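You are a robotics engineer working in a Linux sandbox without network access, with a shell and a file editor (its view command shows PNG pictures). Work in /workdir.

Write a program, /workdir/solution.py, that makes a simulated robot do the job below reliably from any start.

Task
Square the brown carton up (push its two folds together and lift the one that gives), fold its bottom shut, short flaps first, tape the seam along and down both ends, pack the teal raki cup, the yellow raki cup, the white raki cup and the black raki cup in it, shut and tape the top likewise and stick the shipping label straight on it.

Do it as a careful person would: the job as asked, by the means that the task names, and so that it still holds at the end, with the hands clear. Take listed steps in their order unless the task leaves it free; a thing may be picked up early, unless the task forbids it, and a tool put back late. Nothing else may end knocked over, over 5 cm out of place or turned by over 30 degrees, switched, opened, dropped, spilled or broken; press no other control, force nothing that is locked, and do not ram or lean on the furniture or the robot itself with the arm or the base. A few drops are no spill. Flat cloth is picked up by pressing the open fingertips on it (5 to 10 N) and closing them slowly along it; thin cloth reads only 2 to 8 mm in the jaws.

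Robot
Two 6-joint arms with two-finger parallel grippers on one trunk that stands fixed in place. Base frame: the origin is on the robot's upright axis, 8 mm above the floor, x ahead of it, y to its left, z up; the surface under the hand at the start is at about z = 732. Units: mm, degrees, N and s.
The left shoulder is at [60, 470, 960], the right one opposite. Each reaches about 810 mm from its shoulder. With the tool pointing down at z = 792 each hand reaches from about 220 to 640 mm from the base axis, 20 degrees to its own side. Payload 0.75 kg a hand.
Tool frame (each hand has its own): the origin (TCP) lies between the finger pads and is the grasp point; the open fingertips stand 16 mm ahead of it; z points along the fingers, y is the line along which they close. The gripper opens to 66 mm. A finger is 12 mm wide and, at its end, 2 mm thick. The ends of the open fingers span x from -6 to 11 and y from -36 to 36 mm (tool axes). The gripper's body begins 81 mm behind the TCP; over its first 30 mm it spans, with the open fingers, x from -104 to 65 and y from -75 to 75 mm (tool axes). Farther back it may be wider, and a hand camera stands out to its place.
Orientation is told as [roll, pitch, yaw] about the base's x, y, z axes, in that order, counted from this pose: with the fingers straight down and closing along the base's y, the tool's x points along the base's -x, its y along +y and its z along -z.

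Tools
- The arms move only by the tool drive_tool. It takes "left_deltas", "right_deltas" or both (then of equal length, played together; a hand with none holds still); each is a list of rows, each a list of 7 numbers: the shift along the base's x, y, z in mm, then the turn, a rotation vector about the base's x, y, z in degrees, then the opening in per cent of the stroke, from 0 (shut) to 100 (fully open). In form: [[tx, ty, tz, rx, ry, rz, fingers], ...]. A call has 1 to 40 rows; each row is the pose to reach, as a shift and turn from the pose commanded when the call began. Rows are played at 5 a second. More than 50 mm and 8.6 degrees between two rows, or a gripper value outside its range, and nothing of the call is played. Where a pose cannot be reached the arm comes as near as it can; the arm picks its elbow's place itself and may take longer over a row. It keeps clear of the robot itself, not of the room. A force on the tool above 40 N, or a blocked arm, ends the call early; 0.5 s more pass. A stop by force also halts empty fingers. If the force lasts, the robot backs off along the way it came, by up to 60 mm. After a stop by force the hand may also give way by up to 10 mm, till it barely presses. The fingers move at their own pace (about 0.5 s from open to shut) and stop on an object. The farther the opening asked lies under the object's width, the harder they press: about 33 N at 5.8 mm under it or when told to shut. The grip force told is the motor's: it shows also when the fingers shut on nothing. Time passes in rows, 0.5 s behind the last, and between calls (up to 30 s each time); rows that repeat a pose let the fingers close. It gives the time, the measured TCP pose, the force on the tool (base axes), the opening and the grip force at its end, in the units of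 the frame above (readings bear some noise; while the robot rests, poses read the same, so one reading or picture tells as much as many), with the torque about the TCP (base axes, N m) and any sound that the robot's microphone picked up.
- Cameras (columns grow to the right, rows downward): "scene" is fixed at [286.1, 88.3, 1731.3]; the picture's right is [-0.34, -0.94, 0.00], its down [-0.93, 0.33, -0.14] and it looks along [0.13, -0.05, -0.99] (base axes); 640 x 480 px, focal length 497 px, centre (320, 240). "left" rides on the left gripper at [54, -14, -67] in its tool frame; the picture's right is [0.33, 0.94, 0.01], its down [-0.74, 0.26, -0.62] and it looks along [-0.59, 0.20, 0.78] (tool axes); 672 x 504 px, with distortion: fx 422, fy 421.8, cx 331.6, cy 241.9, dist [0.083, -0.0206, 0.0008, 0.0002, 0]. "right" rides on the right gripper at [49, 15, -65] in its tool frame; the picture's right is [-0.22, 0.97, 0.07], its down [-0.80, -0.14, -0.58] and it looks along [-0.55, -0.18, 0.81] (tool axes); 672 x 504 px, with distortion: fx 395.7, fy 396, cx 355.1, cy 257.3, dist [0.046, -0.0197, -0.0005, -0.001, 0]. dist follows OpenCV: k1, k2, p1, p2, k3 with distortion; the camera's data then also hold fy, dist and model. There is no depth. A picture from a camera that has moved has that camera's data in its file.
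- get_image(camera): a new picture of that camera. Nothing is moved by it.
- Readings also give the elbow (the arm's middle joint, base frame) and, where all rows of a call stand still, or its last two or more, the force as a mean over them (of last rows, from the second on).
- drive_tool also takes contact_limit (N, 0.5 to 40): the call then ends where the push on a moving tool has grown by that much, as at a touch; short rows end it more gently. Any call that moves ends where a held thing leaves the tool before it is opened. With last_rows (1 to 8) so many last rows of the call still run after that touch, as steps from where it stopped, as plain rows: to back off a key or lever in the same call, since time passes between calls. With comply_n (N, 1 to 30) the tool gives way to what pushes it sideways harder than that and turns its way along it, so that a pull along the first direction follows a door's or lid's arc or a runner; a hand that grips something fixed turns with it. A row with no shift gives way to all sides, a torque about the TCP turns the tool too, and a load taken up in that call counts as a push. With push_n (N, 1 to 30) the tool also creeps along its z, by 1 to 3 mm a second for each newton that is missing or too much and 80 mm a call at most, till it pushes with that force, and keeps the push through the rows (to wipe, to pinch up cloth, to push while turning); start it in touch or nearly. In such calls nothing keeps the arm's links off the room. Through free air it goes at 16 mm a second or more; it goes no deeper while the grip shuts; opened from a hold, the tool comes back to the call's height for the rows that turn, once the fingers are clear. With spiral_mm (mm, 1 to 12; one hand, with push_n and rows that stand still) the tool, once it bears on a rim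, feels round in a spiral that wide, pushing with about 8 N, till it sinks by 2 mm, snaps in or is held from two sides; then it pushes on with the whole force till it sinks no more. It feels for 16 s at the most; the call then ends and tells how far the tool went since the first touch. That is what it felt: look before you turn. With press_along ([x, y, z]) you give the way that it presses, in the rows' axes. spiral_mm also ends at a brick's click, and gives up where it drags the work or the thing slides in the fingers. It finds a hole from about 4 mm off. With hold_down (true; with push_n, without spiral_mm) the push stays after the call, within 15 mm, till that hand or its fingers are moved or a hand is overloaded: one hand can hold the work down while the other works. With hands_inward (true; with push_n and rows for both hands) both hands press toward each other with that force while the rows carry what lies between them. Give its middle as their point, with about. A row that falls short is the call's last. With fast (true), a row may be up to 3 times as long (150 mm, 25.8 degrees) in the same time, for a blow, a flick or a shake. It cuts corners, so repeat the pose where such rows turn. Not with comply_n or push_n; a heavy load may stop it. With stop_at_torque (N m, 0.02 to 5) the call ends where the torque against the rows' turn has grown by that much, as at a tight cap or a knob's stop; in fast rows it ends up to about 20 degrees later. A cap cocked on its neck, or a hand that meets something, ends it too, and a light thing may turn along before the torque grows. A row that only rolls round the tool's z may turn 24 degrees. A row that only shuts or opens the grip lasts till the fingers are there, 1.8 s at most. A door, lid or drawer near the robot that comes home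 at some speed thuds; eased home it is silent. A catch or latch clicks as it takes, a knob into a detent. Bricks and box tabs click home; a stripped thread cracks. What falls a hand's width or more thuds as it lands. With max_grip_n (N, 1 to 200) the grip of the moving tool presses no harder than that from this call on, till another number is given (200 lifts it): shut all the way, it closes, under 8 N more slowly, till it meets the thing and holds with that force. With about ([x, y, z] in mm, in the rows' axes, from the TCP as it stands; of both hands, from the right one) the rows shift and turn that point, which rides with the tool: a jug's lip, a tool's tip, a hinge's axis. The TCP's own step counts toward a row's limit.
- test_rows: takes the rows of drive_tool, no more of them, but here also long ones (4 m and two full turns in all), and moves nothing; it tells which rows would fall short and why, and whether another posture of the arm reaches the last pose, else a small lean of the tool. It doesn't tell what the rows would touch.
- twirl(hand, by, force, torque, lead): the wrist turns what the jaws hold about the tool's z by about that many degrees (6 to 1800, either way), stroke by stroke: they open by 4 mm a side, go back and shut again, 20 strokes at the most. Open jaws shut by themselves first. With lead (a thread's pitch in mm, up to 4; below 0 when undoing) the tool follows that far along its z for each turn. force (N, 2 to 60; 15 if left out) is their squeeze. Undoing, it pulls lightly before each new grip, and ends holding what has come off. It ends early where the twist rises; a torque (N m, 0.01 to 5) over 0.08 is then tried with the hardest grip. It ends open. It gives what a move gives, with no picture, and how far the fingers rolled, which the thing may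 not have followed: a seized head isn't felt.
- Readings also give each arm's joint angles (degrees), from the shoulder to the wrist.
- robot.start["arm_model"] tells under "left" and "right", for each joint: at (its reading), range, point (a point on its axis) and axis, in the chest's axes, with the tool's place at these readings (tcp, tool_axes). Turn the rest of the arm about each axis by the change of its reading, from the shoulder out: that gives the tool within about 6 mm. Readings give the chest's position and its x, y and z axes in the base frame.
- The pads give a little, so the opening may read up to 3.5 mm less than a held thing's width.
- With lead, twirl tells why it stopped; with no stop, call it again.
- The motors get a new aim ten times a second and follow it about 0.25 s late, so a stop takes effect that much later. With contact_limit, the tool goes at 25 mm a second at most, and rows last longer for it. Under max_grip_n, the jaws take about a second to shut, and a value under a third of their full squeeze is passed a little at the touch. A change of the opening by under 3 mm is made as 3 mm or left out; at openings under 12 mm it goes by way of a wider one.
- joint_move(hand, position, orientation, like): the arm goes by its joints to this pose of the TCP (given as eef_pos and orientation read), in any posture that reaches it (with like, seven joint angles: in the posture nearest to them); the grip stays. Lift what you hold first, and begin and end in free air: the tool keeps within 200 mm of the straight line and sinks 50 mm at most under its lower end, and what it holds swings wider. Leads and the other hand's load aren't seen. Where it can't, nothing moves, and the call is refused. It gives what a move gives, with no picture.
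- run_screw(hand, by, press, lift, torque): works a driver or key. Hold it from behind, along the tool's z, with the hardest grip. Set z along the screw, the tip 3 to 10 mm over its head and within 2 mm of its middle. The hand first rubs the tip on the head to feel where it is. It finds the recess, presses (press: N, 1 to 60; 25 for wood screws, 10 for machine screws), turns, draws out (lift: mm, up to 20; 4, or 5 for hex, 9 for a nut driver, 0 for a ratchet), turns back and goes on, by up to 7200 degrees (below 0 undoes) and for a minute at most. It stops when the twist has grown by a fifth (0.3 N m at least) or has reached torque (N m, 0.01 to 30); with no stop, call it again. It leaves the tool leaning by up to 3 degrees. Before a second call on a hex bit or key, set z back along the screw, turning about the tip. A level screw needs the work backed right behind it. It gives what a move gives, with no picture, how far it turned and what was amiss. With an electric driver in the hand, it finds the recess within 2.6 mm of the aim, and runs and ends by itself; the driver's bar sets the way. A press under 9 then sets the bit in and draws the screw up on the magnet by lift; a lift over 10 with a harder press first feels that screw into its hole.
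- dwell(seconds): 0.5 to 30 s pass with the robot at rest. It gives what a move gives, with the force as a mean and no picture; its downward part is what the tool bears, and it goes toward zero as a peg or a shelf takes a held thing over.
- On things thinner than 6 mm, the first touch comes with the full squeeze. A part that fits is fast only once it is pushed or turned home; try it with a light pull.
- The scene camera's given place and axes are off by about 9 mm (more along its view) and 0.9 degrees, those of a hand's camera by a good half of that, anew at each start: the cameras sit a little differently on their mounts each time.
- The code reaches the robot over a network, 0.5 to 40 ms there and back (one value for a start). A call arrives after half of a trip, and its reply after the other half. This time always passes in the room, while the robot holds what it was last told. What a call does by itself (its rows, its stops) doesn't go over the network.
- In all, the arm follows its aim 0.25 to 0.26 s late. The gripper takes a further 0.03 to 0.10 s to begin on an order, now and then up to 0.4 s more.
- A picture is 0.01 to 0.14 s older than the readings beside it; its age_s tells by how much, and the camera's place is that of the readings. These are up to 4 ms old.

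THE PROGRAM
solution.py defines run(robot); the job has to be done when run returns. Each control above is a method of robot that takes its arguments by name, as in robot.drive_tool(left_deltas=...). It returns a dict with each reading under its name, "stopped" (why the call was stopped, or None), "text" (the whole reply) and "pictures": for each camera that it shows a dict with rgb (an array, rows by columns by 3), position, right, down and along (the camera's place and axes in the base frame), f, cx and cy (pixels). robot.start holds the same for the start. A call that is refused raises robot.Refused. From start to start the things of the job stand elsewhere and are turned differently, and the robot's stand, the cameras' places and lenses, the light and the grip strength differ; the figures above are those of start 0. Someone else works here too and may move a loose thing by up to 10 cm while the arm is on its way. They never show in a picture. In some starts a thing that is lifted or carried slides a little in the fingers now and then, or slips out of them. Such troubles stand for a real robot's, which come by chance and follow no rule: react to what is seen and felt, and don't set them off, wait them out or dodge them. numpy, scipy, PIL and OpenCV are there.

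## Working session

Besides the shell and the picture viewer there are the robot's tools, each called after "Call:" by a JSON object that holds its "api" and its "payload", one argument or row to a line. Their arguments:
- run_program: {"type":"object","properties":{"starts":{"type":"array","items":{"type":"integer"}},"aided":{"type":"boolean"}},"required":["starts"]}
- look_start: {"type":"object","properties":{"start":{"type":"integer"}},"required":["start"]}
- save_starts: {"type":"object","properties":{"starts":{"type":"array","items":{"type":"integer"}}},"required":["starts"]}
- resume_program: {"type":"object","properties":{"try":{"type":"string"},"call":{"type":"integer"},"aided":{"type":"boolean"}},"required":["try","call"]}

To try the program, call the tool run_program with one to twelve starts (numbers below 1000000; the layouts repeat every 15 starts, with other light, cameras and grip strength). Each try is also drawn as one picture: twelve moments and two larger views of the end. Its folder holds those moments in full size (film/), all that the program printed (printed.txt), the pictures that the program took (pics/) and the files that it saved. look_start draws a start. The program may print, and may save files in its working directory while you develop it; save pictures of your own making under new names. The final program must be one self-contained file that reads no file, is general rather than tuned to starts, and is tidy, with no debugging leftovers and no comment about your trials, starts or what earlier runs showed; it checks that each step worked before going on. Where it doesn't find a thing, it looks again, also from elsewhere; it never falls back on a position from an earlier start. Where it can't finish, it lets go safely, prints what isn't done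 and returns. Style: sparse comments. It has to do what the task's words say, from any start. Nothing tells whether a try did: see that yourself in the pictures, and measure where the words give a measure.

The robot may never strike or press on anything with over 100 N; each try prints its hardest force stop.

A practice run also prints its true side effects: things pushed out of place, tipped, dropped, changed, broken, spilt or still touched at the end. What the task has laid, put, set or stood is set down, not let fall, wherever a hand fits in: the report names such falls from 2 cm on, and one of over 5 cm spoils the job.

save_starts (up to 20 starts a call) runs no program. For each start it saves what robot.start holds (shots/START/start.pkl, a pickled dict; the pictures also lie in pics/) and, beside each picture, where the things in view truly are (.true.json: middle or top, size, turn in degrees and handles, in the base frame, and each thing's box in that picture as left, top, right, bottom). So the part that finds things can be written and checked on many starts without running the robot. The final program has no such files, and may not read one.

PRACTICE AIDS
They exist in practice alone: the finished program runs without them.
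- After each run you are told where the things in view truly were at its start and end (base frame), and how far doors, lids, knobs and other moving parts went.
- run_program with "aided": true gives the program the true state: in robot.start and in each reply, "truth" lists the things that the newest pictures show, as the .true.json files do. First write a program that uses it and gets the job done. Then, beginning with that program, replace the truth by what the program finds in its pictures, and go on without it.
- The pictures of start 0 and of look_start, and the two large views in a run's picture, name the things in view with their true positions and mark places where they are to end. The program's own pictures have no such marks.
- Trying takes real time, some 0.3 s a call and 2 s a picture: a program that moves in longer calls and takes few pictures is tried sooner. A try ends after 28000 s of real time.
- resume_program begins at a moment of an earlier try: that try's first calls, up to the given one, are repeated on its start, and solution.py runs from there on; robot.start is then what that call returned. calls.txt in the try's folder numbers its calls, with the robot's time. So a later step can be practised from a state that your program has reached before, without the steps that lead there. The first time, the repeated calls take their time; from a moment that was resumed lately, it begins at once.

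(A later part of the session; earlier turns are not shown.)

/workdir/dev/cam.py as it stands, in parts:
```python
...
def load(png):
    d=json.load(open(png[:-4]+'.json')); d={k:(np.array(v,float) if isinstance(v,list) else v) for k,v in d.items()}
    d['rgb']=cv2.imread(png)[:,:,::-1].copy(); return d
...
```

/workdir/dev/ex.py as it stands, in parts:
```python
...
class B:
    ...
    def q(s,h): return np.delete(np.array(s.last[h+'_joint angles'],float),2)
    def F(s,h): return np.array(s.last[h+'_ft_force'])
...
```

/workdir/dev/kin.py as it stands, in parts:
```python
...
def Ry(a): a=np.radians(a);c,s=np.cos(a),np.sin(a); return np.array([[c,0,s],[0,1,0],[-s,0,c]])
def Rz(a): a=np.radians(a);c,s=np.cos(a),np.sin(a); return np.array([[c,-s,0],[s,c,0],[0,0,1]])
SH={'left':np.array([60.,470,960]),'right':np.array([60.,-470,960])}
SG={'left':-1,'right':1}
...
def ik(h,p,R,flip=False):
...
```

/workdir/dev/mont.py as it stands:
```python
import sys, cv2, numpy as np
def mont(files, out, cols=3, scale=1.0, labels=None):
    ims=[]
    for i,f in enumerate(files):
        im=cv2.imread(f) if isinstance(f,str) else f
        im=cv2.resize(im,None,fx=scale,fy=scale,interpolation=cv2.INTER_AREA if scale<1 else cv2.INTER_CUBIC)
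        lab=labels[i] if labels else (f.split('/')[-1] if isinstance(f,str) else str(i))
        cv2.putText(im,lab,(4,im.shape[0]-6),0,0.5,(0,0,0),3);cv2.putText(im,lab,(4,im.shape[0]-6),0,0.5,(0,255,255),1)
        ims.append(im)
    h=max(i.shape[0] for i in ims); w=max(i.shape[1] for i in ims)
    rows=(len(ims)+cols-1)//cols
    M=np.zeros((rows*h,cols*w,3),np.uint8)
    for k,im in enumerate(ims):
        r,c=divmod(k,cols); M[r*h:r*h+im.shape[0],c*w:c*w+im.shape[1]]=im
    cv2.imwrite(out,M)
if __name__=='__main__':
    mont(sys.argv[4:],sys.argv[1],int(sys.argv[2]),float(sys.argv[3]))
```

Call:
{"api": "run_program", "payload": {
  "starts": [7],
  "aided": true
}}

```text
start 7: the program ran to its end; ended at 51 s after 48 calls; force stops 0; side effects: none; picture: runs/008_start7/film.png
truly, at the start (base frame, mm): brown carton middle [472.0, 71.0, 751.0], turned -90.0 degrees; teal raki cup middle [374.0, -305.0, 774.0], turned -58.0 degrees; brown carton inside top [432.0, 71.0, 823.0], turned -90.0 degrees; yellow raki cup middle [446.0, -394.0, 774.0], turned 70.0 degrees; white raki cup middle [393.0, -216.0, 774.0], turned 126.0 degrees; black raki cup middle [278.0, -176.0, 774.0], turned 14.0 degrees; shipping label middle [570.0, -307.0, 825.0], turned -116.0 degrees; brown carton left bottom flap middle [394.0, 96.0, 758.0], turned to 0.0 degrees (shut 90.0, open 0.0); brown carton front bottom flap middle [390.0, 70.0, 751.0], turned to 0.0 degrees (shut 90.0, open 0.0); brown carton back bottom flap middle [391.0, -69.0, 760.0], turned to 0.0 degrees (shut 90.0, open 0.0); brown carton left wall middle [472.0, 96.0, 758.0], turned to 2.0 degrees (shut 90.0, open 0.0); brown carton back wall middle [473.0, -69.0, 760.0],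 turned to 178.0 degrees (shut 90.0, open 0.0); label feeder middle [594.0, -319.0, 787.0], turned -116.0 degrees; brown carton right wall middle [473.0, -94.0, 754.0], turned to 2.0 degrees (shut 90.0, open 0.0); brown carton left top flap middle [549.0, 97.0, 758.0], turned to 0.0 degrees (shut 90.0, open 0.0); brown carton front top flap middle [553.0, 71.0, 751.0], turned to 0.0 degrees (shut 90.0, open 0.0)
truly, at the end (base frame, mm): brown carton middle [471.0, 74.0, 751.0], turned -90.0 degrees; teal raki cup middle [374.0, -305.0, 774.0], turned -58.0 degrees; brown carton inside top [432.0, 74.0, 823.0], turned -90.0 degrees; yellow raki cup middle [446.0, -394.0, 774.0], turned 70.0 degrees; white raki cup middle [393.0, -216.0, 774.0], turned 126.0 degrees; black raki cup middle [278.0, -176.0, 774.0], turned 14.0 degrees; shipping label middle [570.0, -307.0, 825.0], turned -116.0 degrees; brown carton back bottom flap middle [390.0, -66.0, 760.0], turned to 0.0 degrees (shut 90.0, open 0.0); brown carton front bottom flap middle [390.0, 74.0, 751.0], turned to 0.0 degrees (shut 90.0, open 0.0); brown carton left bottom flap middle [394.0, 99.0, 758.0], turned to 0.0 degrees (shut 90.0, open 0.0); brown carton back wall middle [471.0, -66.0, 760.0], turned to 178.0 degrees (shut 90.0, open 0.0); brown carton left wall middle [471.0, 99.0, 758.0], turned to 2.0 degrees (shut 90.0, open 0.0); brown carton right wall middle [471.0, -91.0, 754.0], turned to 2.0 degrees (shut 90.0, open 0.0); brown carton back top flap middle [553.0, -66.0, 760.0], turned to 0.0 degrees (shut 90.0, open 0.0); brown carton front top flap middle [553.0, 74.0, 751.0], turned to 0.0 degrees (shut 90.0, open 0.0); brown carton left top flap middle [549.0, 99.0, 758.0], turned to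 0.0 degrees (shut 90.0, open 0.0)
truly, parts that move: brown carton left bottom flap turns from 90 (shut) to 0 (open) degrees: 0 at the start, 0 to 0 on the way, 0 at the end; brown carton front bottom flap turns from 90 (shut) to 0 (open) degrees: 0 at the start, 0 to 0 on the way, 0 at the end; brown carton back bottom flap turns from 90 (shut) to 0 (open) degrees: 0 at the start, 0 to 0 on the way, 0 at the end; brown carton left wall turns from 90 (shut) to 0 (open) degrees: 2 at the start, 2 to 2 on the way, 2 at the end; brown carton back wall turns from 90 (shut) to 0 (open) degrees: 178 at the start, 178 to 178 on the way, 178 at the end; brown carton right wall turns from 90 (shut) to 0 (open) degrees: 2 at the start, 2 to 2 on the way, 2 at the end; brown carton left top flap turns from 90 (shut) to 0 (open) degrees: 0 at the start, 0 to 0 on the way, 0 at the end; brown carton front top flap turns from 90 (shut) to 0 (open) degrees: 0 at the start, 0 to 0 on the way, 0 at the end
```

```bash
cd /workdir; cat runs/008_start7/out.txt
```

```text
jm e [-3.5  0.  -7.2] dq [ 0.2  0.7 -0.3  0.1  0.7  0.2] F [ 0.1 -0.3  0.9] 
g e [ -3.9   1.  -11. ] dq [ 0.2  0.7  0.4  0.1 -0.1  0. ] F [ 0.9 -1.4  1.5] 
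dn e [-3.7  0.9 -6.1] dq [ 0.2  0.3  0.3 -0.1  0.1  0.2] F [ 0.1 -0.7  0.6] 
[470. -20. 797.] e [-3.6  0.8 -6.5] dq [ 0.2  0.4  0.2 -0.1  0.1  0.2] F [ 1.3 -0.5  0.1] 
[470. -20. 794.] e [-4.1  1.3 -7.7] dq [ 0.2  0.4  0.4 -0.1  0.   0.2] F [-1.   0.3  0.5] 
[470. -20. 791.] e [-3.8  1.  -7.4] dq [ 0.2  0.5  0.4 -0.1 -0.   0.2] F [ 1.1 -1.6  0.8] 
[470. -20. 788.] e [-3.5  0.6 -4.6] dq [ 0.2  0.2  0.4 -0.1  0.   0.2] F [-1.4  1.   3.2] 
[470. -20. 785.] e [-3.2  0.5 -1.6] dq [ 0.2 -0.1  0.4  0.   0.2 -0. ] F [-3.6  3.5  7.4] 
[470. -20. 782.] e [-2.3 -0.8  1.3] dq [ 0.2 -0.3  0.2 -0.   0.1  0. ] F [-2.   3.3  7.3] 
[470. -20. 779.] e [-1.9 -1.1  4.2] dq [ 0.2 -0.6  0.5  0.  -0.  -0. ] F [-2.8  3.8 10.7] 
[470. -20. 776.] e [-1.1 -2.1  6.9] dq [ 0.2 -0.8  0.3 -0.2 -0.   0.2] F [-4.4  5.1 13.2] 
[4, 3, 0] e [-4.7 -5.4  6.9] dq [ 0.7 -0.7  0.2 -0.3  0.   0.4] F [-6.2  6.1 14.4] 
[8, 6, 0] e [-8.5 -8.5  7. ] dq [ 1.1 -0.8  0.4 -0.  -0.2  0.3] F [-4.8  3.2 13.1] 
[12, 9, 0] e [-12.2 -11.5   7.1] dq [ 1.5 -0.9  0.5  0.  -0.2  0.5] F [-6.6  4.5 12.2] 
[16, 12, 0] e [-15.3 -14.6   7.4] dq [ 1.9 -0.9  0.4  0.2 -0.1  0.3] F [-6.6  3.5 12.7] 
[0, 0, 0] e [ 1.6 -3.3  7.2] dq [ 0.1 -0.4 -0.3 -0.  -0.1 -0.2] F [-1.9  2.  12.4] 
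[-8, -6, 0] e [9.5 2.4 7.2] dq [-0.8 -0.3 -0.5 -0.2 -0.2 -0.3] F [-0.8  1.4 12.6] 
[0, 0, 0] e [ 1.6 -3.6  7.2] dq [ 0.2 -0.4 -0.3 -0.4 -0.3  0.3] F [-1.1  1.5 12. ] 
[3, -4, 0] e [-0.6 -0.9  7.2] dq [ 0.2 -1.   0.6 -0.3 -0.1  0.3] F [-5.1  4.7 14.1] 
[6, -8, 0] e [-0.6 -0.5  7.2] dq [ 0.1 -1.1  0.8 -0.2 -0.3  0.3] F [-5.   6.3 13.8] 
[0, 0, 0] e [ 4.  -6.   7.5] dq [ 0.1 -0.2 -0.6 -0.2 -1.1  0.1] F [ 4.4 -5.2  9.5] 
[-3, 4, 0] e [ 4.  -6.7  7.3] dq [ 0.1 -0.1 -0.8 -0.2 -1.   0.2] F [ 4.4 -5.3  9.2] 
[-6, 8, 0] e [ 4.  -7.1  7.5] dq [ 0.2 -0.  -0.9 -0.2 -1.   0.2] F [ 5.1 -5.7  8.7] 
[0, 0, 0] e [-0.3 -1.8  7.3] dq [ 0.2 -0.8  0.3 -0.2 -0.1  0.2] F [-5.6  5.9 13.7] 
[0, 0, 3] e [-0.2 -1.9  4.4] dq [ 0.2 -0.5  0.3 -0.2 -0.4  0.2] F [-2.5  3.7 13.3] 
[0, 0, 6] e [-0.2 -1.9  1.5] dq [ 0.2 -0.2  0.3 -0.2 -0.7  0.2] F [-1.3  0.3 10.2] 
[0, 0, 9] e [-0.3 -1.8 -1.4] dq [ 0.2  0.1  0.3 -0.2 -1.   0.2] F [-0.1 -1.5  8.1] 
[0, 0, 12] e [-1.1 -0.7 -4.6] dq [ 0.2  0.4  0.3 -0.2 -0.7  0.2] F [ 0.9 -1.5  5.8] 
[0, 0, 15] e [-1.4 -0.3 -7.5] dq [ 0.2  0.6  0.4 -0.2 -1.   0.2] F [ 2.5 -2.6  6. ] 
[0, 0, 20] e [ -2.4   1.  -12.5] dq [ 0.1  1.1  0.3 -0.2 -0.8  0.2] F [ 2.5 -3.1  4. ] 
[0, 0, 30] e [ -4.9   4.  -22.5] dq [ 0.1  1.9  0.4 -0.2 -0.3  0.2] F [ 2.4 -2.8  0.7] 
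380 [ -0. -60. -90.] None h
380 [  0. -60. -60.] None h
380 [ -0. -45. -30.] None h
340 [ -0. -60. -90.] None h
340 [  0. -60. -60.] [348.  48. 948.] (row 4: the arm can't take that pose from this posture; short by 6.0 mm and 2.0 degrees; another pos
340 [ -0. -45. -30.] None h
300 [ -0. -60. -90.] None h
300 [  0. -60. -60.] [316.  48. 948.] (row 4: the arm can't take that pose from this posture; short by 9.0 mm and 2.0 degrees; another pos
300 [ -0. -45. -30.] None h
260 [ -0. -60. -90.] None h
260 [  0. -60. -60.] [284.  48. 948.] (row 4: the arm can't take that pose from this posture; short by 16.0 mm and 3.0 degrees; no clear p
260 [ -0. -45. -30.] [260  60 820] (row 19: the arm would meet the robot's body; short by 6.0 mm and 0.0 degrees; no clear posture reac
220 [ -0. -60. -90.] [220  60 810] (row 20: the arm would meet the robot's body; short by 5.0 mm and 0.0 degrees; no clear posture reac
220 [  0. -60. -60.] [252.  48. 948.] (row 4: the arm can't take that pose from this posture; short by 19.0 mm and 3.0 degrees; no clear p
220 [ -0. -45. -30.] [220  60 820] (row 19: the arm would meet the robot's body; short by 8.0 mm and 0.0 degrees; no clear posture reac
```

```bash
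cd /workdir; cat > dev/lag.py <<'E'
import sys; sys.path.insert(0,'/workdir/dev')
from ex import *
from scipy.optimize import least_squares
np.set_printoptions(precision=2)
def joints(h,q):
    s=SG[h]; A0=Rz(s*q[0]); A=A0@Ry(q[1]); e=SH[h]+A@[59.55,0,300]; Bm=A@Ry(q[2]); w=e+Bm@[0,0,300]
    C=Bm@Rz(s*q[3]); R=C@Ry(q[4])@Rz(s*q[5])
    ax=np.array([[0,0,s],A0[:,1],A0[:,1],s*Bm[:,2],C[:,1],s*R[:,2]]); pt=np.array([SH[h],SH[h],e,w,w,w])
    ms=[(1,.8,SH[h]+A@[21,0,228]),(2,.73,e+Bm@[0,0,187]),(5,.8,w+R@[-10,0,105])]
    return np.array([sum(np.cross(c-pt[j],[0,0,-9.81*m])@ax[j] for k,m,c in ms if k>=j) for j in range(6)])/1000
for s in (7,3,14):
    L=pickle.load(open(f'runs/005_start{s}/log.pkl','rb'))
    for h in H:
        D=[]
        for i in range(2,len(L)):
            c,r=L[i]
            if np.allclose(c[h][0],L[i-1][0][h][0]) and not np.allclose(c[h][0],L[i-2][0][h][0]):
                qp=np.delete(L[i-2][1][h+'_joint angles'],2); qm=np.delete(r[h+'_joint angles'],2)
                D.append((c[h],qm,np.sign(qm-qp)*(np.abs(qm-qp)>.5),joints(h,qm)))
        def fun(z): return np.array([(qm-ik(h,c[0]+z[:3],c[1]@Rot.from_rotvec(z[3:6],degrees=True).as_matrix())-z[6:12]*t+z[12:]*sg)*np.abs(sg) for c,qm,sg,t in D])
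        r=least_squares(lambda z:np.r_[fun(z).ravel(),z*.01],np.zeros(18),loss='soft_l1',f_scale=.2)
        print(s,h,r.x[:6],'sag',r.x[6:12],'lag',r.x[12:],'res',fun(r.x).std(0))
E
python3 dev/lag.py
```

```text
7 left [-0.49  0.34 12.99  1.21 -0.91  0.05] sag [-0.    0.18  0.11  0.92  0.33 -0.45] lag [0.28 0.76 0.46 0.1  0.01 0.32] res [0.11 0.23 0.42 0.18 0.26 0.22]
7 right [ 1.16 -0.19  7.96 -0.2  -1.21  0.08] sag [ 0.    0.17  0.15  0.99  0.01 -1.51] lag [0.18 0.66 0.41 0.09 0.02 0.37] res [0.1  0.14 0.34 0.17 0.22 0.18]
3 left [-0.4   2.18 10.42  1.19 -0.67  0.03] sag [0.   0.18 0.08 0.75 0.29 0.71] lag [0.24 0.66 0.34 0.07 0.06 0.39] res [0.22 0.25 0.31 0.15 0.21 0.27]
3 right [ 1.47  0.53  4.77 -0.74 -0.93  0.04] sag [0.   0.12 0.16 0.73 1.47 2.71] lag [0.21 0.79 0.63 0.15 0.07 0.29] res [0.16 0.27 0.46 0.16 0.26 0.23]
14 left [-0.04  0.86  9.9   1.2  -0.63  0.08] sag [-0.    0.16  0.12  0.63  0.54 -1.92] lag [0.18 0.66 0.41 0.13 0.07 0.37] res [0.15 0.15 0.21 0.12 0.19 0.13]
14 right [ 0.13  1.01  7.51 -0.82 -0.89 -0.08] sag [-0.    0.15  0.16  0.61  0.39  0.07] lag [0.27 0.74 0.46 0.15 0.15 0.27] res [0.11 0.19 0.33 0.15 0.2  0.2 ]
```

```bash
cd /workdir; pip list 2>/dev/null | tr -s ' ' | tr '\n' ';'; mkdir -p src
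cat > src/10_geometry.py <<'E'
import cv2
import numpy as np
from scipy import ndimage, sparse
from scipy.optimize import least_squares
from scipy.spatial.transform import Rotation

X, Y, Z = np.eye(3)


class Failed(Exception):
    """A step of the job could not be done."""


# ---------------------------------------------------------------- geometry

def sin(degrees):
    return np.sin(np.radians(degrees))


def cos(degrees):
    return np.cos(np.radians(degrees))


def atan2(y, x):
    return np.degrees(np.arctan2(y, x))


def wrap(degrees, period=360):
    return (degrees + period / 2) % period - period / 2


def norm(v):
    return np.linalg.norm(v, axis=-1)


def unit(v):
    v = np.asarray(v, float)
    return v / np.maximum(norm(v), 1e-9)[..., None]


def vec(*values):
    return np.array(values, float)


def shift(*v):
    T = np.eye(4)
    T[:3, 3] = v[0] if len(v) == 1 else v
    return T


def turn(axis, degrees):
    """A turn about coordinate axis 0, 1 or 2."""
    i, j = (axis + 1) % 3, (axis + 2) % 3
    T = np.eye(4)
    T[i, i] = T[j, j] = cos(degrees)
    T[j, i] = sin(degrees)
    T[i, j] = -T[j, i]
    return T


def spin(rotvec):
    T = np.eye(4)
    T[:3, :3] = cv2.Rodrigues(np.radians(np.asarray(rotvec, float)))[0]
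    return T


def inv(T):
    return np.linalg.inv(T)


def at(T, points):
    return np.asarray(points, float) @ T[:3, :3].T + T[:3, 3]


def along(T, directions):
    return np.asarray(directions, float) @ T[:3, :3].T


def origin(T):
    return T[:3, 3].copy()


def heading(T):
    return atan2(T[1, 0], T[0, 0])


def frame(point, z, x):
    """The pose at point with that z axis and its x axis as near to x as can be."""
    z = unit(z)
    x = unit(x - z * np.dot(x, z))
    T = shift(point)
    T[:3, :3] = np.c_[x, np.cross(z, x), z]
    return T


def difference(A, B):
    """The shift and the turn, in base axes, that take pose A to pose B."""
    turned = Rotation.from_matrix(B[:3, :3] @ A[:3, :3].T).as_rotvec(degrees=True)
    return np.r_[B[:3, 3] - A[:3, 3], turned]


def nudged(T, delta):
    out = spin(delta[3:]) @ T
    out[:3, 3] = T[:3, 3] + delta[:3]
    return out
E
cat > src/20_arm.py <<'E'
# -------------------------------------------------------------------- arms

UPPER_ARM = vec(59.55, 0, 300)
FOREARM = 300.0
HAND = 199.8
STROKE = 66.0
TIP = vec(1.5, 0, 16)
LIMITS = np.array([[-175, 175], [-104, 70], [2, 178], [-175, 175], [-105, 126], [-175, 175]])
# The soft joints: degrees lost to friction, and degrees per N m of own weight and of load.
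LAG = vec(0.23, 0.72, 0.46, 0.12, 0.08, 0.33)
SAG = vec(0, 0.165, 0.14, 0.7, 0.35, 0)
GIVE = vec(1.1, 0.2, 0.22, 0.8, 0.45, 1.5)


class Arm:
    """One arm's kinematics. Joint angles are the motors', poses are the true ones."""

    def __init__(self, name, start):
        self.name = name
        self.sign = -1 if name == "left" else 1
        self.shoulder = np.add(start["chest position"], start["arm_model"][name]["point"][1])
        self.offsets = np.zeros(6)
        self.base_error = np.zeros(3)
        self.camera_error = np.zeros(6)
        self.sense = np.zeros(6)
        self.read(start)
        self.opening = self.width
        self.push = np.zeros(6)
        self.load = None
        self.goal = self.q
        self.aim = self.command(self.q, self.sense, self.push)

    def links(self, q):
        upper = shift(self.shoulder) @ turn(2, self.sign * q[0]) @ turn(1, q[1])
        fore = upper @ shift(UPPER_ARM) @ turn(1, q[2])
        wrist = fore @ shift(0, 0, FOREARM) @ turn(2, self.sign * q[3])
        tool = wrist @ turn(1, q[4]) @ turn(2, self.sign * q[5]) @ shift(0, 0, HAND)
        return upper, fore, wrist, tool

    def solve(self, T, near):
        """The ideal arm's joint angles for a pose, with the wrist nearest to near."""
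        w = at(T, [0, 0, -HAND]) - self.shoulder
        a, b = norm(UPPER_ARM), FOREARM
        d = np.clip(norm(w), 50, a + b - 1e-3)
        waist, lean = atan2(w[1], w[0]), atan2(norm(w[:2]), w[2])
        upper = lean - np.degrees(np.arccos((a * a + d * d - b * b) / (2 * a * d)))
        fore = lean + np.degrees(np.arccos((b * b + d * d - a * a) / (2 * b * d)))
        upper -= atan2(UPPER_ARM[0], UPPER_ARM[2])
        M = (turn(2, waist) @ turn(1, fore)).T @ T
        roll, twist = atan2(M[1, 2], M[0, 2]), atan2(M[2, 1], -M[2, 0])
        bend = atan2(norm(M[:2, 2]), M[2, 2])
        s = self.sign
        both = [vec(s * waist, upper, fore - upper, s * roll, bend, s * twist),
                vec(s * waist, upper, fore - upper, wrap(s * roll + 180), -bend, wrap(s * twist + 180))]
        return min(both, key=lambda q: np.abs(q - near)[3:].sum())

    def fk(self, q):
        return shift(self.base_error) @ self.links(q + self.offsets)[3]

    def ik(self, T, near=None):
        if near is None:
            near = vec(0, 0, 0, 0, 1e4, 0)
        return self.solve(shift(-self.base_error) @ T, near) - self.offsets

    @staticmethod
    def margin(q):
        """Degrees left to the nearest joint stop or to the stretched elbow."""
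        return min((q - LIMITS[:, 0]).min(), (LIMITS[:, 1] - q).min(), q[2] - 16)

    def command(self, q, sense, push):
        """The pose to ask for so that the joints come to q and the tool exerts push (N, N mm)."""
        upper, fore, wrist, tool = self.links(q)
        s = self.sign
        axes = np.array([s * Z, upper[:3, 1], upper[:3, 1], s * fore[:3, 2], wrist[:3, 1], s * tool[:3, 2]])
        pivots = np.array([origin(T) for T in (upper, upper, fore, wrist, wrist, wrist)])

        def torque(point, force, last=5):
            return (np.cross(point - pivots, force) * axes).sum(1) * (np.arange(6) <= last) / 1000

        weight = (torque(at(upper, [21, 0, 228]), -7.8 * Z, 1) + torque(at(fore, [0, 0, 187]), -7.2 * Z, 2)
                  + torque(at(tool, [-10, 0, -95]), -7.8 * Z))
        load = torque(origin(tool), push[:3]) + axes @ push[3:] / 1000
        if self.load:
            load += torque(at(tool, self.load[1]), self.load[0] * Z)
        return self.links(q - SAG * weight + LAG * sense + GIVE * load)[3]

    def read(self, reply):
        name = self.name
        told = shift(reply[name + "_eef_pos"])
        turned = Rotation.from_euler("xyz", reply[name + "_orientation"], degrees=True)
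        told[:3, :3] = turned.as_matrix() @ np.diag([-1, 1, -1])
        self.told = told
        self.q = self.solve(told, np.delete(reply[name + "_joint angles"], 2))
        self.width = reply[name + "_width"]
        self.force = np.array(reply[name + "_ft_force"])

    @property
    def pose(self):
        return self.fk(self.q)

    @property
    def target(self):
        return self.fk(self.goal)


class Motion:
    """Plays paths of (joint angles, opening, push) on one arm or on both."""

    def __init__(self, robot):
        self.robot = robot
        self.left, self.right = self.arms = [Arm(name, robot.start) for name in ("left", "right")]
        self.reply = robot.start

    def take(self, reply):
        self.reply = reply
        for arm in self.arms:
            arm.read(reply)

    def play(self, paths, **options):
        """Returns why the motion was stopped, or None."""
        count = max(len(path) for path in paths.values())
        state = {arm: (arm.aim, arm.goal, arm.sense, arm.opening, arm.push) for arm in paths}
        rows = []
        for k in range(count):
            before, state = state, {}
            for arm, path in paths.items():
                q, opening, push = path[min(k, len(path) - 1)]
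                sense = np.clip(before[arm][2] + (q - before[arm][1]) / 0.08, -1, 1)
                state[arm] = (arm.command(q, sense, push), q, sense, opening, push)
            jumps = {arm: difference(before[arm][0], state[arm][0]) for arm in paths}
            parts = int(max(max(norm(d[:3]) / 48, norm(d[3:]) / 8.3) for d in jumps.values())) + 1
            rows += [{arm: (nudged(before[arm][0], jumps[arm] * i / parts),) + state[arm][1:] for arm in paths}
                     for i in range(1, parts + 1)]
        for first in range(0, len(rows), 40):
            batch = rows[first:first + 40]
            deltas = {arm.name + "_deltas": [
                np.r_[difference(arm.aim, row[arm][0]), np.clip(row[arm][3] / STROKE * 100, 0, 100)].tolist()
                for row in batch] for arm in paths}
            self.take(self.robot.drive_tool(**deltas, **options))
            stopped = self.reply["stopped"]
            for arm in paths:
                arm.aim, arm.goal, arm.sense, arm.opening, arm.push = batch[-1][arm]
                if stopped:
                    arm.aim, arm.goal, arm.push = arm.told, arm.q, np.zeros(6)
                elif arm.name + " hand out of reach" in self.reply["text"]:
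                    arm.aim = arm.command(arm.q, arm.sense, arm.push)
            if stopped:
                return stopped
        return None

    def line(self, arm, poses, step=25, opening=None, push=None, count=None):
        """A path along straight lines through the poses, step mm a row."""
        poses = [poses] if isinstance(poses, np.ndarray) else poses
        opening = arm.opening if opening is None else opening
        push = np.zeros(6) if push is None else np.r_[push, 0, 0, 0][:6]
        here, q, path = arm.target, arm.goal, []
        for T in poses:
            d = difference(here, T)
            n = count or int(max(norm(d[:3]), 4 * norm(d[3:])) / step) + 1
            for k in range(1, n + 1):
                q = arm.ik(nudged(here, d * k / n), q)
                path.append((q, opening, push))
            here = T
        return path

    def sweep(self, arm, q, opening=None, step=7):
        """A path by the joints."""
        opening = arm.opening if opening is None else opening
        n = int(np.abs(q - arm.goal).max() / step) + 1
        return [(arm.goal + (q - arm.goal) * k / n, opening, np.zeros(6)) for k in range(1, n + 1)]

    def move(self, arm, poses, step=25, opening=None, push=None, **options):
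        return self.play({arm: self.line(arm, poses, step, opening, push)}, **options)

    def grip(self, arm, opening, **options):
        return self.play({arm: [(arm.goal, opening, arm.push)] * 3}, **options)

    def settle(self, *arms, within=1.2, tries=4):
        """Corrects what is left between the hands and their goals."""
        for attempt in range(tries):
            off = [arm for arm in arms if norm(difference(arm.pose, arm.target) * [1, 1, 1, 1.5, 1.5, 1.5]) > within]
            if not off:
                return
            paths = {arm: [(arm.goal, arm.opening, arm.push)] * 2 for arm in off}
            for arm in off:
                arm.aim, arm.goal = arm.command(arm.q, arm.sense, arm.push), arm.q
                if attempt:
                    arm.sense = np.sign(paths[arm][0][0] - arm.q)
                    arm.aim = arm.command(arm.q, arm.sense, arm.push)
            if self.play(paths):
                return
E
cat > dev/hooks.py <<'E'
# dev helpers, appended to the built program in experiments
import os, sys, json, pickle, time
np.set_printoptions(precision=1,suppress=True,linewidth=220)
class Spy:
    def __init__(s,robot):
        s.r=robot; s.start=robot.start; s.Refused=robot.Refused; s.n=0; s.truth={}; s.last=robot.start; s.note(robot.start); s.f=open('out.txt','w',buffering=1); s.k=0; s.name=None; s.stops=''
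    def note(s,r):
        s.fresh={t['name'].replace('brown carton ',''):t for t in r.get('truth',[]) or []}; s.truth.update(s.fresh)
    def log(s,*a): print(f'#{s.n}',*a,file=s.f)
    def __getattr__(s,name):
        fn=getattr(s.r,name)
        def call(**kw):
            s.n+=1; r=fn(**kw); s.note(r)
            if 'clock' in r: s.last=r
            ex=[l for l in r['text'].split('\n') if not l.startswith(('left_','right_','chest','clock','taken','stops so far')) and 'joints allow' not in l]
            if ex and name!='test_rows': s.log('>>',' | '.join(ex)[:230])
            if name=='get_image':
                c=r['pictures'][kw['camera']]; os.makedirs('my',exist_ok=True); nm=f"my/{s.n:03d}_{s.name or ''}{kw['camera'][0]}"; s.name=None
                cv2.imwrite(nm+'.png',c['rgb'][:,:,::-1])
                d={k:(v.tolist() if isinstance(v,np.ndarray) else v) for k,v in c.items() if k!='rgb'}; d['camera']=kw['camera']
                d['state']={k:v for k,v in s.last.items() if k not in('pictures','text','truth','arm_model')}; d['truth']=s.fresh
                json.dump(d,open(nm+'.json','w'))
            return r
        return call
    def pic(s,cam,name=''):
        s.name=name+'_'; return s.get_image(camera=cam)
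    def angles(s):
        g=lambda n:('%4.0f'%s.fresh[n]['now'] if n in s.fresh else '   ?')
        return 'wall'+g('right wall')+g('left wall')+g('back wall')+' bot LRFB'+''.join(g(k+' bottom flap') for k in('left','right','front','back'))+' top'+''.join(g(k+' top flap') for k in('left','right','front','back'))
    def box(s): return truth_box(s.fresh)
def truth_box(F):
    th=F['right wall']['now'] if 'right wall' in F else F['left wall']['now'] if 'left wall' in F else 180-F['back wall']['now'] if 'back wall' in F else 90
    c,n=np.cos(np.radians(th)),np.sin(np.radians(th)); d=np.array([c,0,n]); o=np.array([n,0,-c])*1.75
    A=np.array([-95,0,3.5]);B=np.array([95,0,3.5]); P=[];Q=[]
    M={('right wall','pivot'):B,('back wall','pivot'):B+140*d,('left wall','pivot'):A+140*d,('right wall','centre'):B+70*d+o,('left wall','centre'):A+70*d-o,('back wall','centre'):140*d+[0,0,5.25],('brown carton','centre'):[0,0,1.75]}
    for e,sg in(('top',1),('bottom',-1)):
        v=np.array([0,sg,0.])
        M[f'front {e} flap','pivot']=45.7*v+[0,0,1.75]; M[f'back {e} flap','pivot']=45.7*v+140*d+[0,0,5.25]
        M[f'left {e} flap','pivot']=41.7*v+A+70*d-o; M[f'right {e} flap','pivot']=41.7*v+B+70*d+o
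    for (k,f),p in M.items():
        if k in F: P.append(p);Q.append(F[k][f])
    if len(P)<3: return None,th
    P=np.array(P,float);Q=np.array(Q,float); R=Rotation.align_vectors(Q-Q.mean(0),P-P.mean(0))[0].as_matrix()
    T=np.eye(4);T[:3,:3]=R;T[:3,3]=Q.mean(0)-R@P.mean(0); return T,th
def fmt(T): return 'None' if T is None else f"{T[:3,3].round().astype(int)}{Rotation.from_matrix(T[:3,:3]).as_euler('xyz',degrees=True).round().astype(int)}"
def report(spy,m,tag,*arms):
    s=' '.join(f"{a.name[0].upper()} e{difference(a.target,a.pose)[:3].round().astype(int)} F{a.force.round().astype(int)} w{a.width:.0f}" for a in arms)
    spy.log(tag,spy.angles(),fmt(spy.box()[0]),s)
def usecal(m,s):
    cal=pickle.load(open('/workdir/dev/cal.pkl','rb'))
    for a in m.arms:
        z=cal[s,a.name]; a.offsets=z[:6]; a.base_error=z[6:9]; a.camera_error=z[9:]
E
cat > dev/build.py <<'E'
import sys,glob
parts=[open(f).read().strip('\n') for f in sorted(glob.glob('/workdir/src/*.py'))]
if len(sys.argv)>1: parts+=[open('/workdir/dev/hooks.py').read()]+[open(f).read() for f in sys.argv[1:]]
open('/workdir/solution.py','w').write('\n\n\n'.join(parts)+'\n')
open('/workdir/dev/lib.py','w').write('\n\n\n'.join([open(f).read() for f in sorted(glob.glob('/workdir/src/*.py'))]+[open('/workdir/dev/hooks.py').read()]))
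E
mkdir -p exp; cat > exp/sq.py <<'E'
def fork(C,th,g,phi,s):
    c=vec(95+140*cos(th),0,3.5+140*sin(th)); low=c-s*vec(cos(th),0,sin(th))+3.5*vec(sin(th),0,-cos(th))
    up=vec(-sin(phi),0,cos(phi))
    return C@frame(low+up*g/2,[-cos(phi),0,-sin(phi)],Y)@shift(-TIP)
def forkat(C,th,g=50):
    phi=max(40,th/2); s=(g*cos(phi)-3.5-3.5*cos(th))/max(sin(th),.1)
    return fork(C,th,g,phi,min(s,8+th*.4))
def run(robot):
    spy=Spy(robot); m=Motion(spy); usecal(m,7); L,R=m.arms
    C=shift(471.7,71,749.7)@turn(2,-90)
    stop=C@frame([-99,0,3],[cos(47),0,-sin(47)],Y)@shift(-TIP)
    up=shift(0,0,90)
    f0=C@shift(12,0,0)@inv(C)@fork(C,1.3,50,40,0)
    m.play({L:m.sweep(L,L.ik(up@stop),0),R:m.sweep(R,R.ik(up@f0),50)}); report(spy,m,'up',L,R); m.settle(L,R);  report(spy,m,'up',L,R); spy.log(L.q,R.q)
    up=shift(0,0,14)
    m.play({L:m.line(L,up@stop),R:m.line(R,up@f0)}); report(spy,m,'near',L,R); m.settle(L,R); report(spy,m,'near',L,R)
    m.play({L:m.line(L,stop,3),R:m.line(R,f0,3)}); report(spy,m,'down',L,R)
    spy.pic('right');spy.pic('left');spy.pic('scene')
    m.move(R,fork(C,1.3,50,40,5),3); report(spy,m,'in',L,R)
    for a,b in((2,10),(10,25),(25,45),(45,65),(65,85)):
        m.move(R,[forkat(C,t) for t in np.arange(a+2,b+.1,2)],6); spy.pic('scene'); report(spy,m,f'th{b}',L,R)
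    spy.pic('right')
    m.move(L,shift(0,70,120)@stop); report(spy,m,'Lout',L,R)
    for a,b in((85,100),(100,115),(115,130)):
        m.move(R,[forkat(C,t) for t in np.arange(a+3,b+.1,3)],6,push=[0,0,-3]); spy.pic('scene'); report(spy,m,f'th{b}',R)
    for a,b in((130,115),(115,100),(100,85),(85,70)):
        m.move(R,[shift(0,0,8)@forkat(C,t) for t in np.arange(a-3,b-.1,-3)],6); report(spy,m,f'th{b}',R)
    m.move(R,shift(0,-70,70)@R.target); spy.pic('scene'); report(spy,m,'off',R); spy.pic('right')
    m.take(spy.dwell(seconds=20)); report(spy,m,'dwell')
E
python3 dev/build.py exp/sq.py
```

```text
(no output)
```

Call:
{"api": "run_program", "payload": {
  "starts": [7],
  "aided": true
}}

```text
start 7: the program ran to its end; ended at 60 s after 40 calls; force stops 1, the hardest at 40 N; side effects: pk carton right is still touched; picture: runs/009_start7/film.png
truly, at the start (base frame, mm): brown carton middle [472.0, 71.0, 751.0], turned -90.0 degrees; teal raki cup middle [374.0, -305.0, 774.0], turned -58.0 degrees; brown carton inside top [432.0, 71.0, 823.0], turned -90.0 degrees; yellow raki cup middle [446.0, -394.0, 774.0], turned 70.0 degrees; white raki cup middle [393.0, -216.0, 774.0], turned 126.0 degrees; black raki cup middle [278.0, -176.0, 774.0], turned 14.0 degrees; shipping label middle [570.0, -307.0, 825.0], turned -116.0 degrees; brown carton left bottom flap middle [394.0, 96.0, 758.0], turned to 0.0 degrees (shut 90.0, open 0.0); brown carton front bottom flap middle [390.0, 70.0, 751.0], turned to 0.0 degrees (shut 90.0, open 0.0); brown carton back bottom flap middle [391.0, -69.0, 760.0], turned to 0.0 degrees (shut 90.0, open 0.0); brown carton left wall middle [472.0, 96.0, 758.0], turned to 2.0 degrees (shut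 90.0, open 0.0); brown carton back wall middle [473.0, -69.0, 760.0], turned to 178.0 degrees (shut 90.0, open 0.0); label feeder middle [594.0, -319.0, 787.0], turned -116.0 degrees; brown carton right wall middle [473.0, -94.0, 754.0], turned to 2.0 degrees (shut 90.0, open 0.0); brown carton left top flap middle [549.0, 97.0, 758.0], turned to 0.0 degrees (shut 90.0, open 0.0); brown carton front top flap middle [553.0, 71.0, 751.0], turned to 0.0 degrees (shut 90.0, open 0.0)
truly, at the end (base frame, mm): brown carton middle [473.0, 151.0, 782.0], turned -89.0 degrees; teal raki cup middle [374.0, -305.0, 774.0], turned -58.0 degrees; brown carton inside top [433.0, 173.0, 849.0], turned -89.0 degrees; yellow raki cup middle [446.0, -394.0, 774.0], turned 70.0 degrees; white raki cup middle [393.0, -216.0, 774.0], turned 126.0 degrees; black raki cup middle [278.0, -176.0, 774.0], turned 14.0 degrees; shipping label middle [570.0, -307.0, 825.0], turned -116.0 degrees; brown carton right wall middle [475.0, -5.0, 836.0], turned to 2.0 degrees (shut 90.0, open 0.0); brown carton back wall middle [475.0, 21.0, 834.0], turned to 178.0 degrees (shut 90.0, open 0.0); brown carton right bottom flap middle [397.0, -5.0, 835.0], turned to -0.0 degrees (shut 90.0, open 0.0); brown carton back bottom flap middle [393.0, 20.0, 833.0], turned to 0.0 degrees (shut 90.0, open 0.0); brown carton back top flap middle [556.0, 22.0, 835.0], turned to 0.0 degrees (shut 90.0, open 0.0); brown carton left wall middle [473.0, 177.0, 780.0], turned to 2.0 degrees (shut 90.0, open 0.0); red tape gun middle [509.0, 286.0, 779.0], turned 12.0 degrees; brown carton left top flap middle [551.0, 178.0, 780.0], turned to 0.0 degrees (shut 90.0, open 0.0); brown carton left bottom flap middle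 [396.0, 176.0, 779.0], turned to 0.5 degrees (shut 90.0, open 0.0)
truly, parts that move: brown carton left bottom flap turns from 90 (shut) to 0 (open) degrees: 0 at the start, 0 to 0.5 on the way, 0.5 at the end; brown carton front bottom flap turns from 90 (shut) to 0 (open) degrees: 0 at the start, 0 to 0 on the way, -0 at the end; brown carton back bottom flap turns from 90 (shut) to 0 (open) degrees: 0 at the start, 0 to 0 on the way, 0 at the end; brown carton left wall turns from 90 (shut) to 0 (open) degrees: 2 at the start, 2 to 2 on the way, 2 at the end; brown carton back wall turns from 90 (shut) to 0 (open) degrees: 178 at the start, 178 to 178 on the way, 178 at the end; brown carton right wall turns from 90 (shut) to 0 (open) degrees: 2 at the start, 2 to 2 on the way, 2 at the end; brown carton left top flap turns from 90 (shut) to 0 (open) degrees: 0 at the start, 0 to 0 on the way, 0 at the end; brown carton front top flap turns from 90 (shut) to 0 (open) degrees: 0 at the start, 0 to 0 on the way, -0 at the end
```

```bash
cd /workdir; cat > dev/last.sh <<'E'
#!/bin/bash
# usage: last.sh [cols scale]
d=$(ls -d /workdir/runs/*/ | sort | tail -1); echo $d; cat $d/out.txt; grep -A12 Traceback $d/printed.txt | tail -8
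python3 /workdir/dev/mont.py /workdir/view/a.png ${1:-4} ${2:-0.6} $d/my/*.png
E
chmod +x dev/last.sh; dev/last.sh 5 .58
```

```text
/workdir/runs/009_start7/
#2 up wall   2   2 178 bot LRFB   0   ?   0   ? top   0  -0   0   ? [472  71 750][  0   0 -90] L e[-1  1 -3] F[ 2 -1  0] w0 R e[ 1 -1 -1] F[0 0 0] w50
#6 up wall   2   2 178 bot LRFB   0   ?   0   0 top   0  -0   ?   ? [472  71 750][  0   0 -90] L e[1 0 0] F[ 0  0 -1] w0 R e[-1  0 -1] F[ 0  1 -2] w50
#6 [ 19.2  29.6  99.6  60.8  48.4 160.5] [ 18.1  30.3  98.7  68.   54.  161.3]
#7 near wall   2   2 178 bot LRFB   0   ?   ?   0 top   0  -0   0   ? [472  71 750][  0   0 -90] L e[11 -4 21] F[-8  4 23] w0 R e[-3 -1 -3] F[-2 -1  1] w50
#9 >> stopped in row 1 (left hand): the force on the tool passed its limit at 40 N (the readings are from after the stop); the commanded pose is now the measured one
#9 near wall   2   2 178 bot LRFB   0   ?   ?   0 top   0  -0   0   ? [472  71 750][  0   0 -90] L e[0 0 0] F[-2  0  4] w10 R e[ 0  0 -1] F[0 0 0] w50
#10 down wall   2   2 178 bot LRFB   0   ?   ?   0 top   0  -0   0   ? [472  71 750][  0   0 -90] L e[15 -6 36] F[-7  3 28] w0 R e[0 0 1] F[0 0 0] w50
#14 in wall   2   2 178 bot LRFB   0  -0   ?   0 top   0   ?   ?   0 [472  73 750][  0   0 -90] L e[15 -6 36] F[-8  3 28] w0 R e[-3  0 -1] F[-1 -1  0] w50
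#16 th10 wall   2   2 178 bot LRFB   0  -0   ?   0 top   0   ?  -0   0 [472  82 756][  0  -3 -90] L e[15 -6 36] F[-8  3 28] w0 R e[-3  1 -1] F[-1  0 -2] w50
#18 th25 wall   2   2 178 bot LRFB   0  -0   ?   0 top   0   ?  -0   0 [472  92 763][  0  -8 -90] L e[15 -6 36] F[-7  3 27] w0 R e[-3  0 -2] F[-1  0 -2] w50
#20 th45 wall   2   2 178 bot LRFB   0  -0  -0   0 top   0   ?  -0   ? [473 119 772][  0 -13 -90] L e[15 -6 36] F[-8  2 28] w0 R e[-2  0 -2] F[ 1  0 -2] w50
#22 th65 wall   2   2 178 bot LRFB   0  -0  -0   0 top   0   ?  -0   ? [475 143 778][  1 -17 -89] L e[15 -6 36] F[-6  5 28] w0 R e[ 1 -5 -2] F[-2 -3  0] w50
#23 >> right hand out of reach, approached as far as the arm can: row 4 (row 4: joint 6 at its end (1 is at the shoulder); short by 6.0 mm and 1.0 degrees)
#24 th85 wall   2   2 178 bot LRFB   0  -0  -0   0 top   0   ?  -0   ? [475 143 779][  1 -18 -89] L e[16 -6 36] F[-8  5 29] w0 R e[ -1 -31 -13] F[-2 -4  1] w50
#26 Lout wall   2   2 178 bot LRFB   0  -0   ?   0 top   0   ?   ?   0 [474 147 779][  0 -18 -90] L e[ 6 -3  9] F[ 1  0 -1] w0 R e[ -5 -27 -13] F[-3 -3  0] w50
#27 >> right hand out of reach, approached as far as the arm can: row 1 (row 1: joint 6 at its end (1 is at the shoulder); short by 33.0 mm and 4.0 degrees)
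#28 th100 wall   2   2 178 bot LRFB   0  -0   ?   0 top   0   ?   ?   0 [474 149 780][  0 -18 -90] R e[ -4 -57 -13] F[-2 -2  0] w50
#29 >> right hand out of reach, approached as far as the arm can: row 1 (row 1: joint 6 at its end (1 is at the shoulder); short by 30.0 mm and 5.0 degrees)
#30 th115 wall   2   2 178 bot LRFB   0  -0   ?   0 top   0   ?   ?   0 [474 149 779][  0 -18 -90] R e[ -4 -89  -7] F[-2 -2  1] w50
#31 >> right hand out of reach, approached as far as the arm can: row 1 (row 1: joint 6 at its end (1 is at the shoulder); short by 29.0 mm and 6.0 degrees)
#32 th130 wall   2   2 178 bot LRFB   0  -0   ?   0 top   0   ?   ?   0 [474 150 780][  1 -18 -89] R e[   1 -110   10] F[-2 -2  0] w50
#33 >> right hand out of reach, approached as far as the arm can: row 1 (row 1: joint 6 at its end (1 is at the shoulder); short by 36.0 mm and 8.0 degrees)
#33 th115 wall   2   2 178 bot LRFB   0  -0   ?   0 top   0   ?   ?   0 [474 151 780][  1 -18 -89] R e[ -4 -86 -15] F[-2 -2  0] w50
#34 >> right hand out of reach, approached as far as the arm can: row 1 (row 1: joint 6 at its end (1 is at the shoulder); short by 28.0 mm and 6.0 degrees)
#34 th100 wall   2   2 178 bot LRFB   0  -0   ?   0 top   0   ?   ?   0 [474 151 780][  1 -18 -90] R e[ -6 -52 -23] F[-3 -2  1] w50
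#35 >> right hand out of reach, approached as far as the arm can: row 1 (row 1: joint 6 at its end (1 is at the shoulder); short by 27.0 mm and 5.0 degrees)
#35 th85 wall   2   2 178 bot LRFB   0  -0   ?   0 top   0   ?   ?   0 [474 151 780][  1 -18 -89] R e[ -6 -19 -21] F[-2 -2  1] w50
#36 >> right hand out of reach, approached as far as the arm can: row 1 (row 1: joint 6 at its end (1 is at the shoulder); short by 25.0 mm and 2.0 degrees)
#36 th70 wall   2   2 178 bot LRFB   0  -0   ?   0 top   0   ?   ?   0 [474 151 781][  1 -18 -89] R e[ -7  10 -11] F[-2 -2  0] w50
#37 >> right hand out of reach, approached as far as the arm can: row 1 (row 1: joint 6 at its end (1 is at the shoulder); short by 20.0 mm and 1.0 degrees)
#38 off wall   2   2 178 bot LRFB   0  -0   ?   0 top   0   ?   ?   0 [474 151 780][  1 -18 -89] R e[ -6  73 -77] F[ 4  2 -2] w50
#40 dwell wall   2   2 178 bot LRFB   0  -0   ?   0 top   0   ?   ?   0 [473 151 780][  1 -18 -89] 
```

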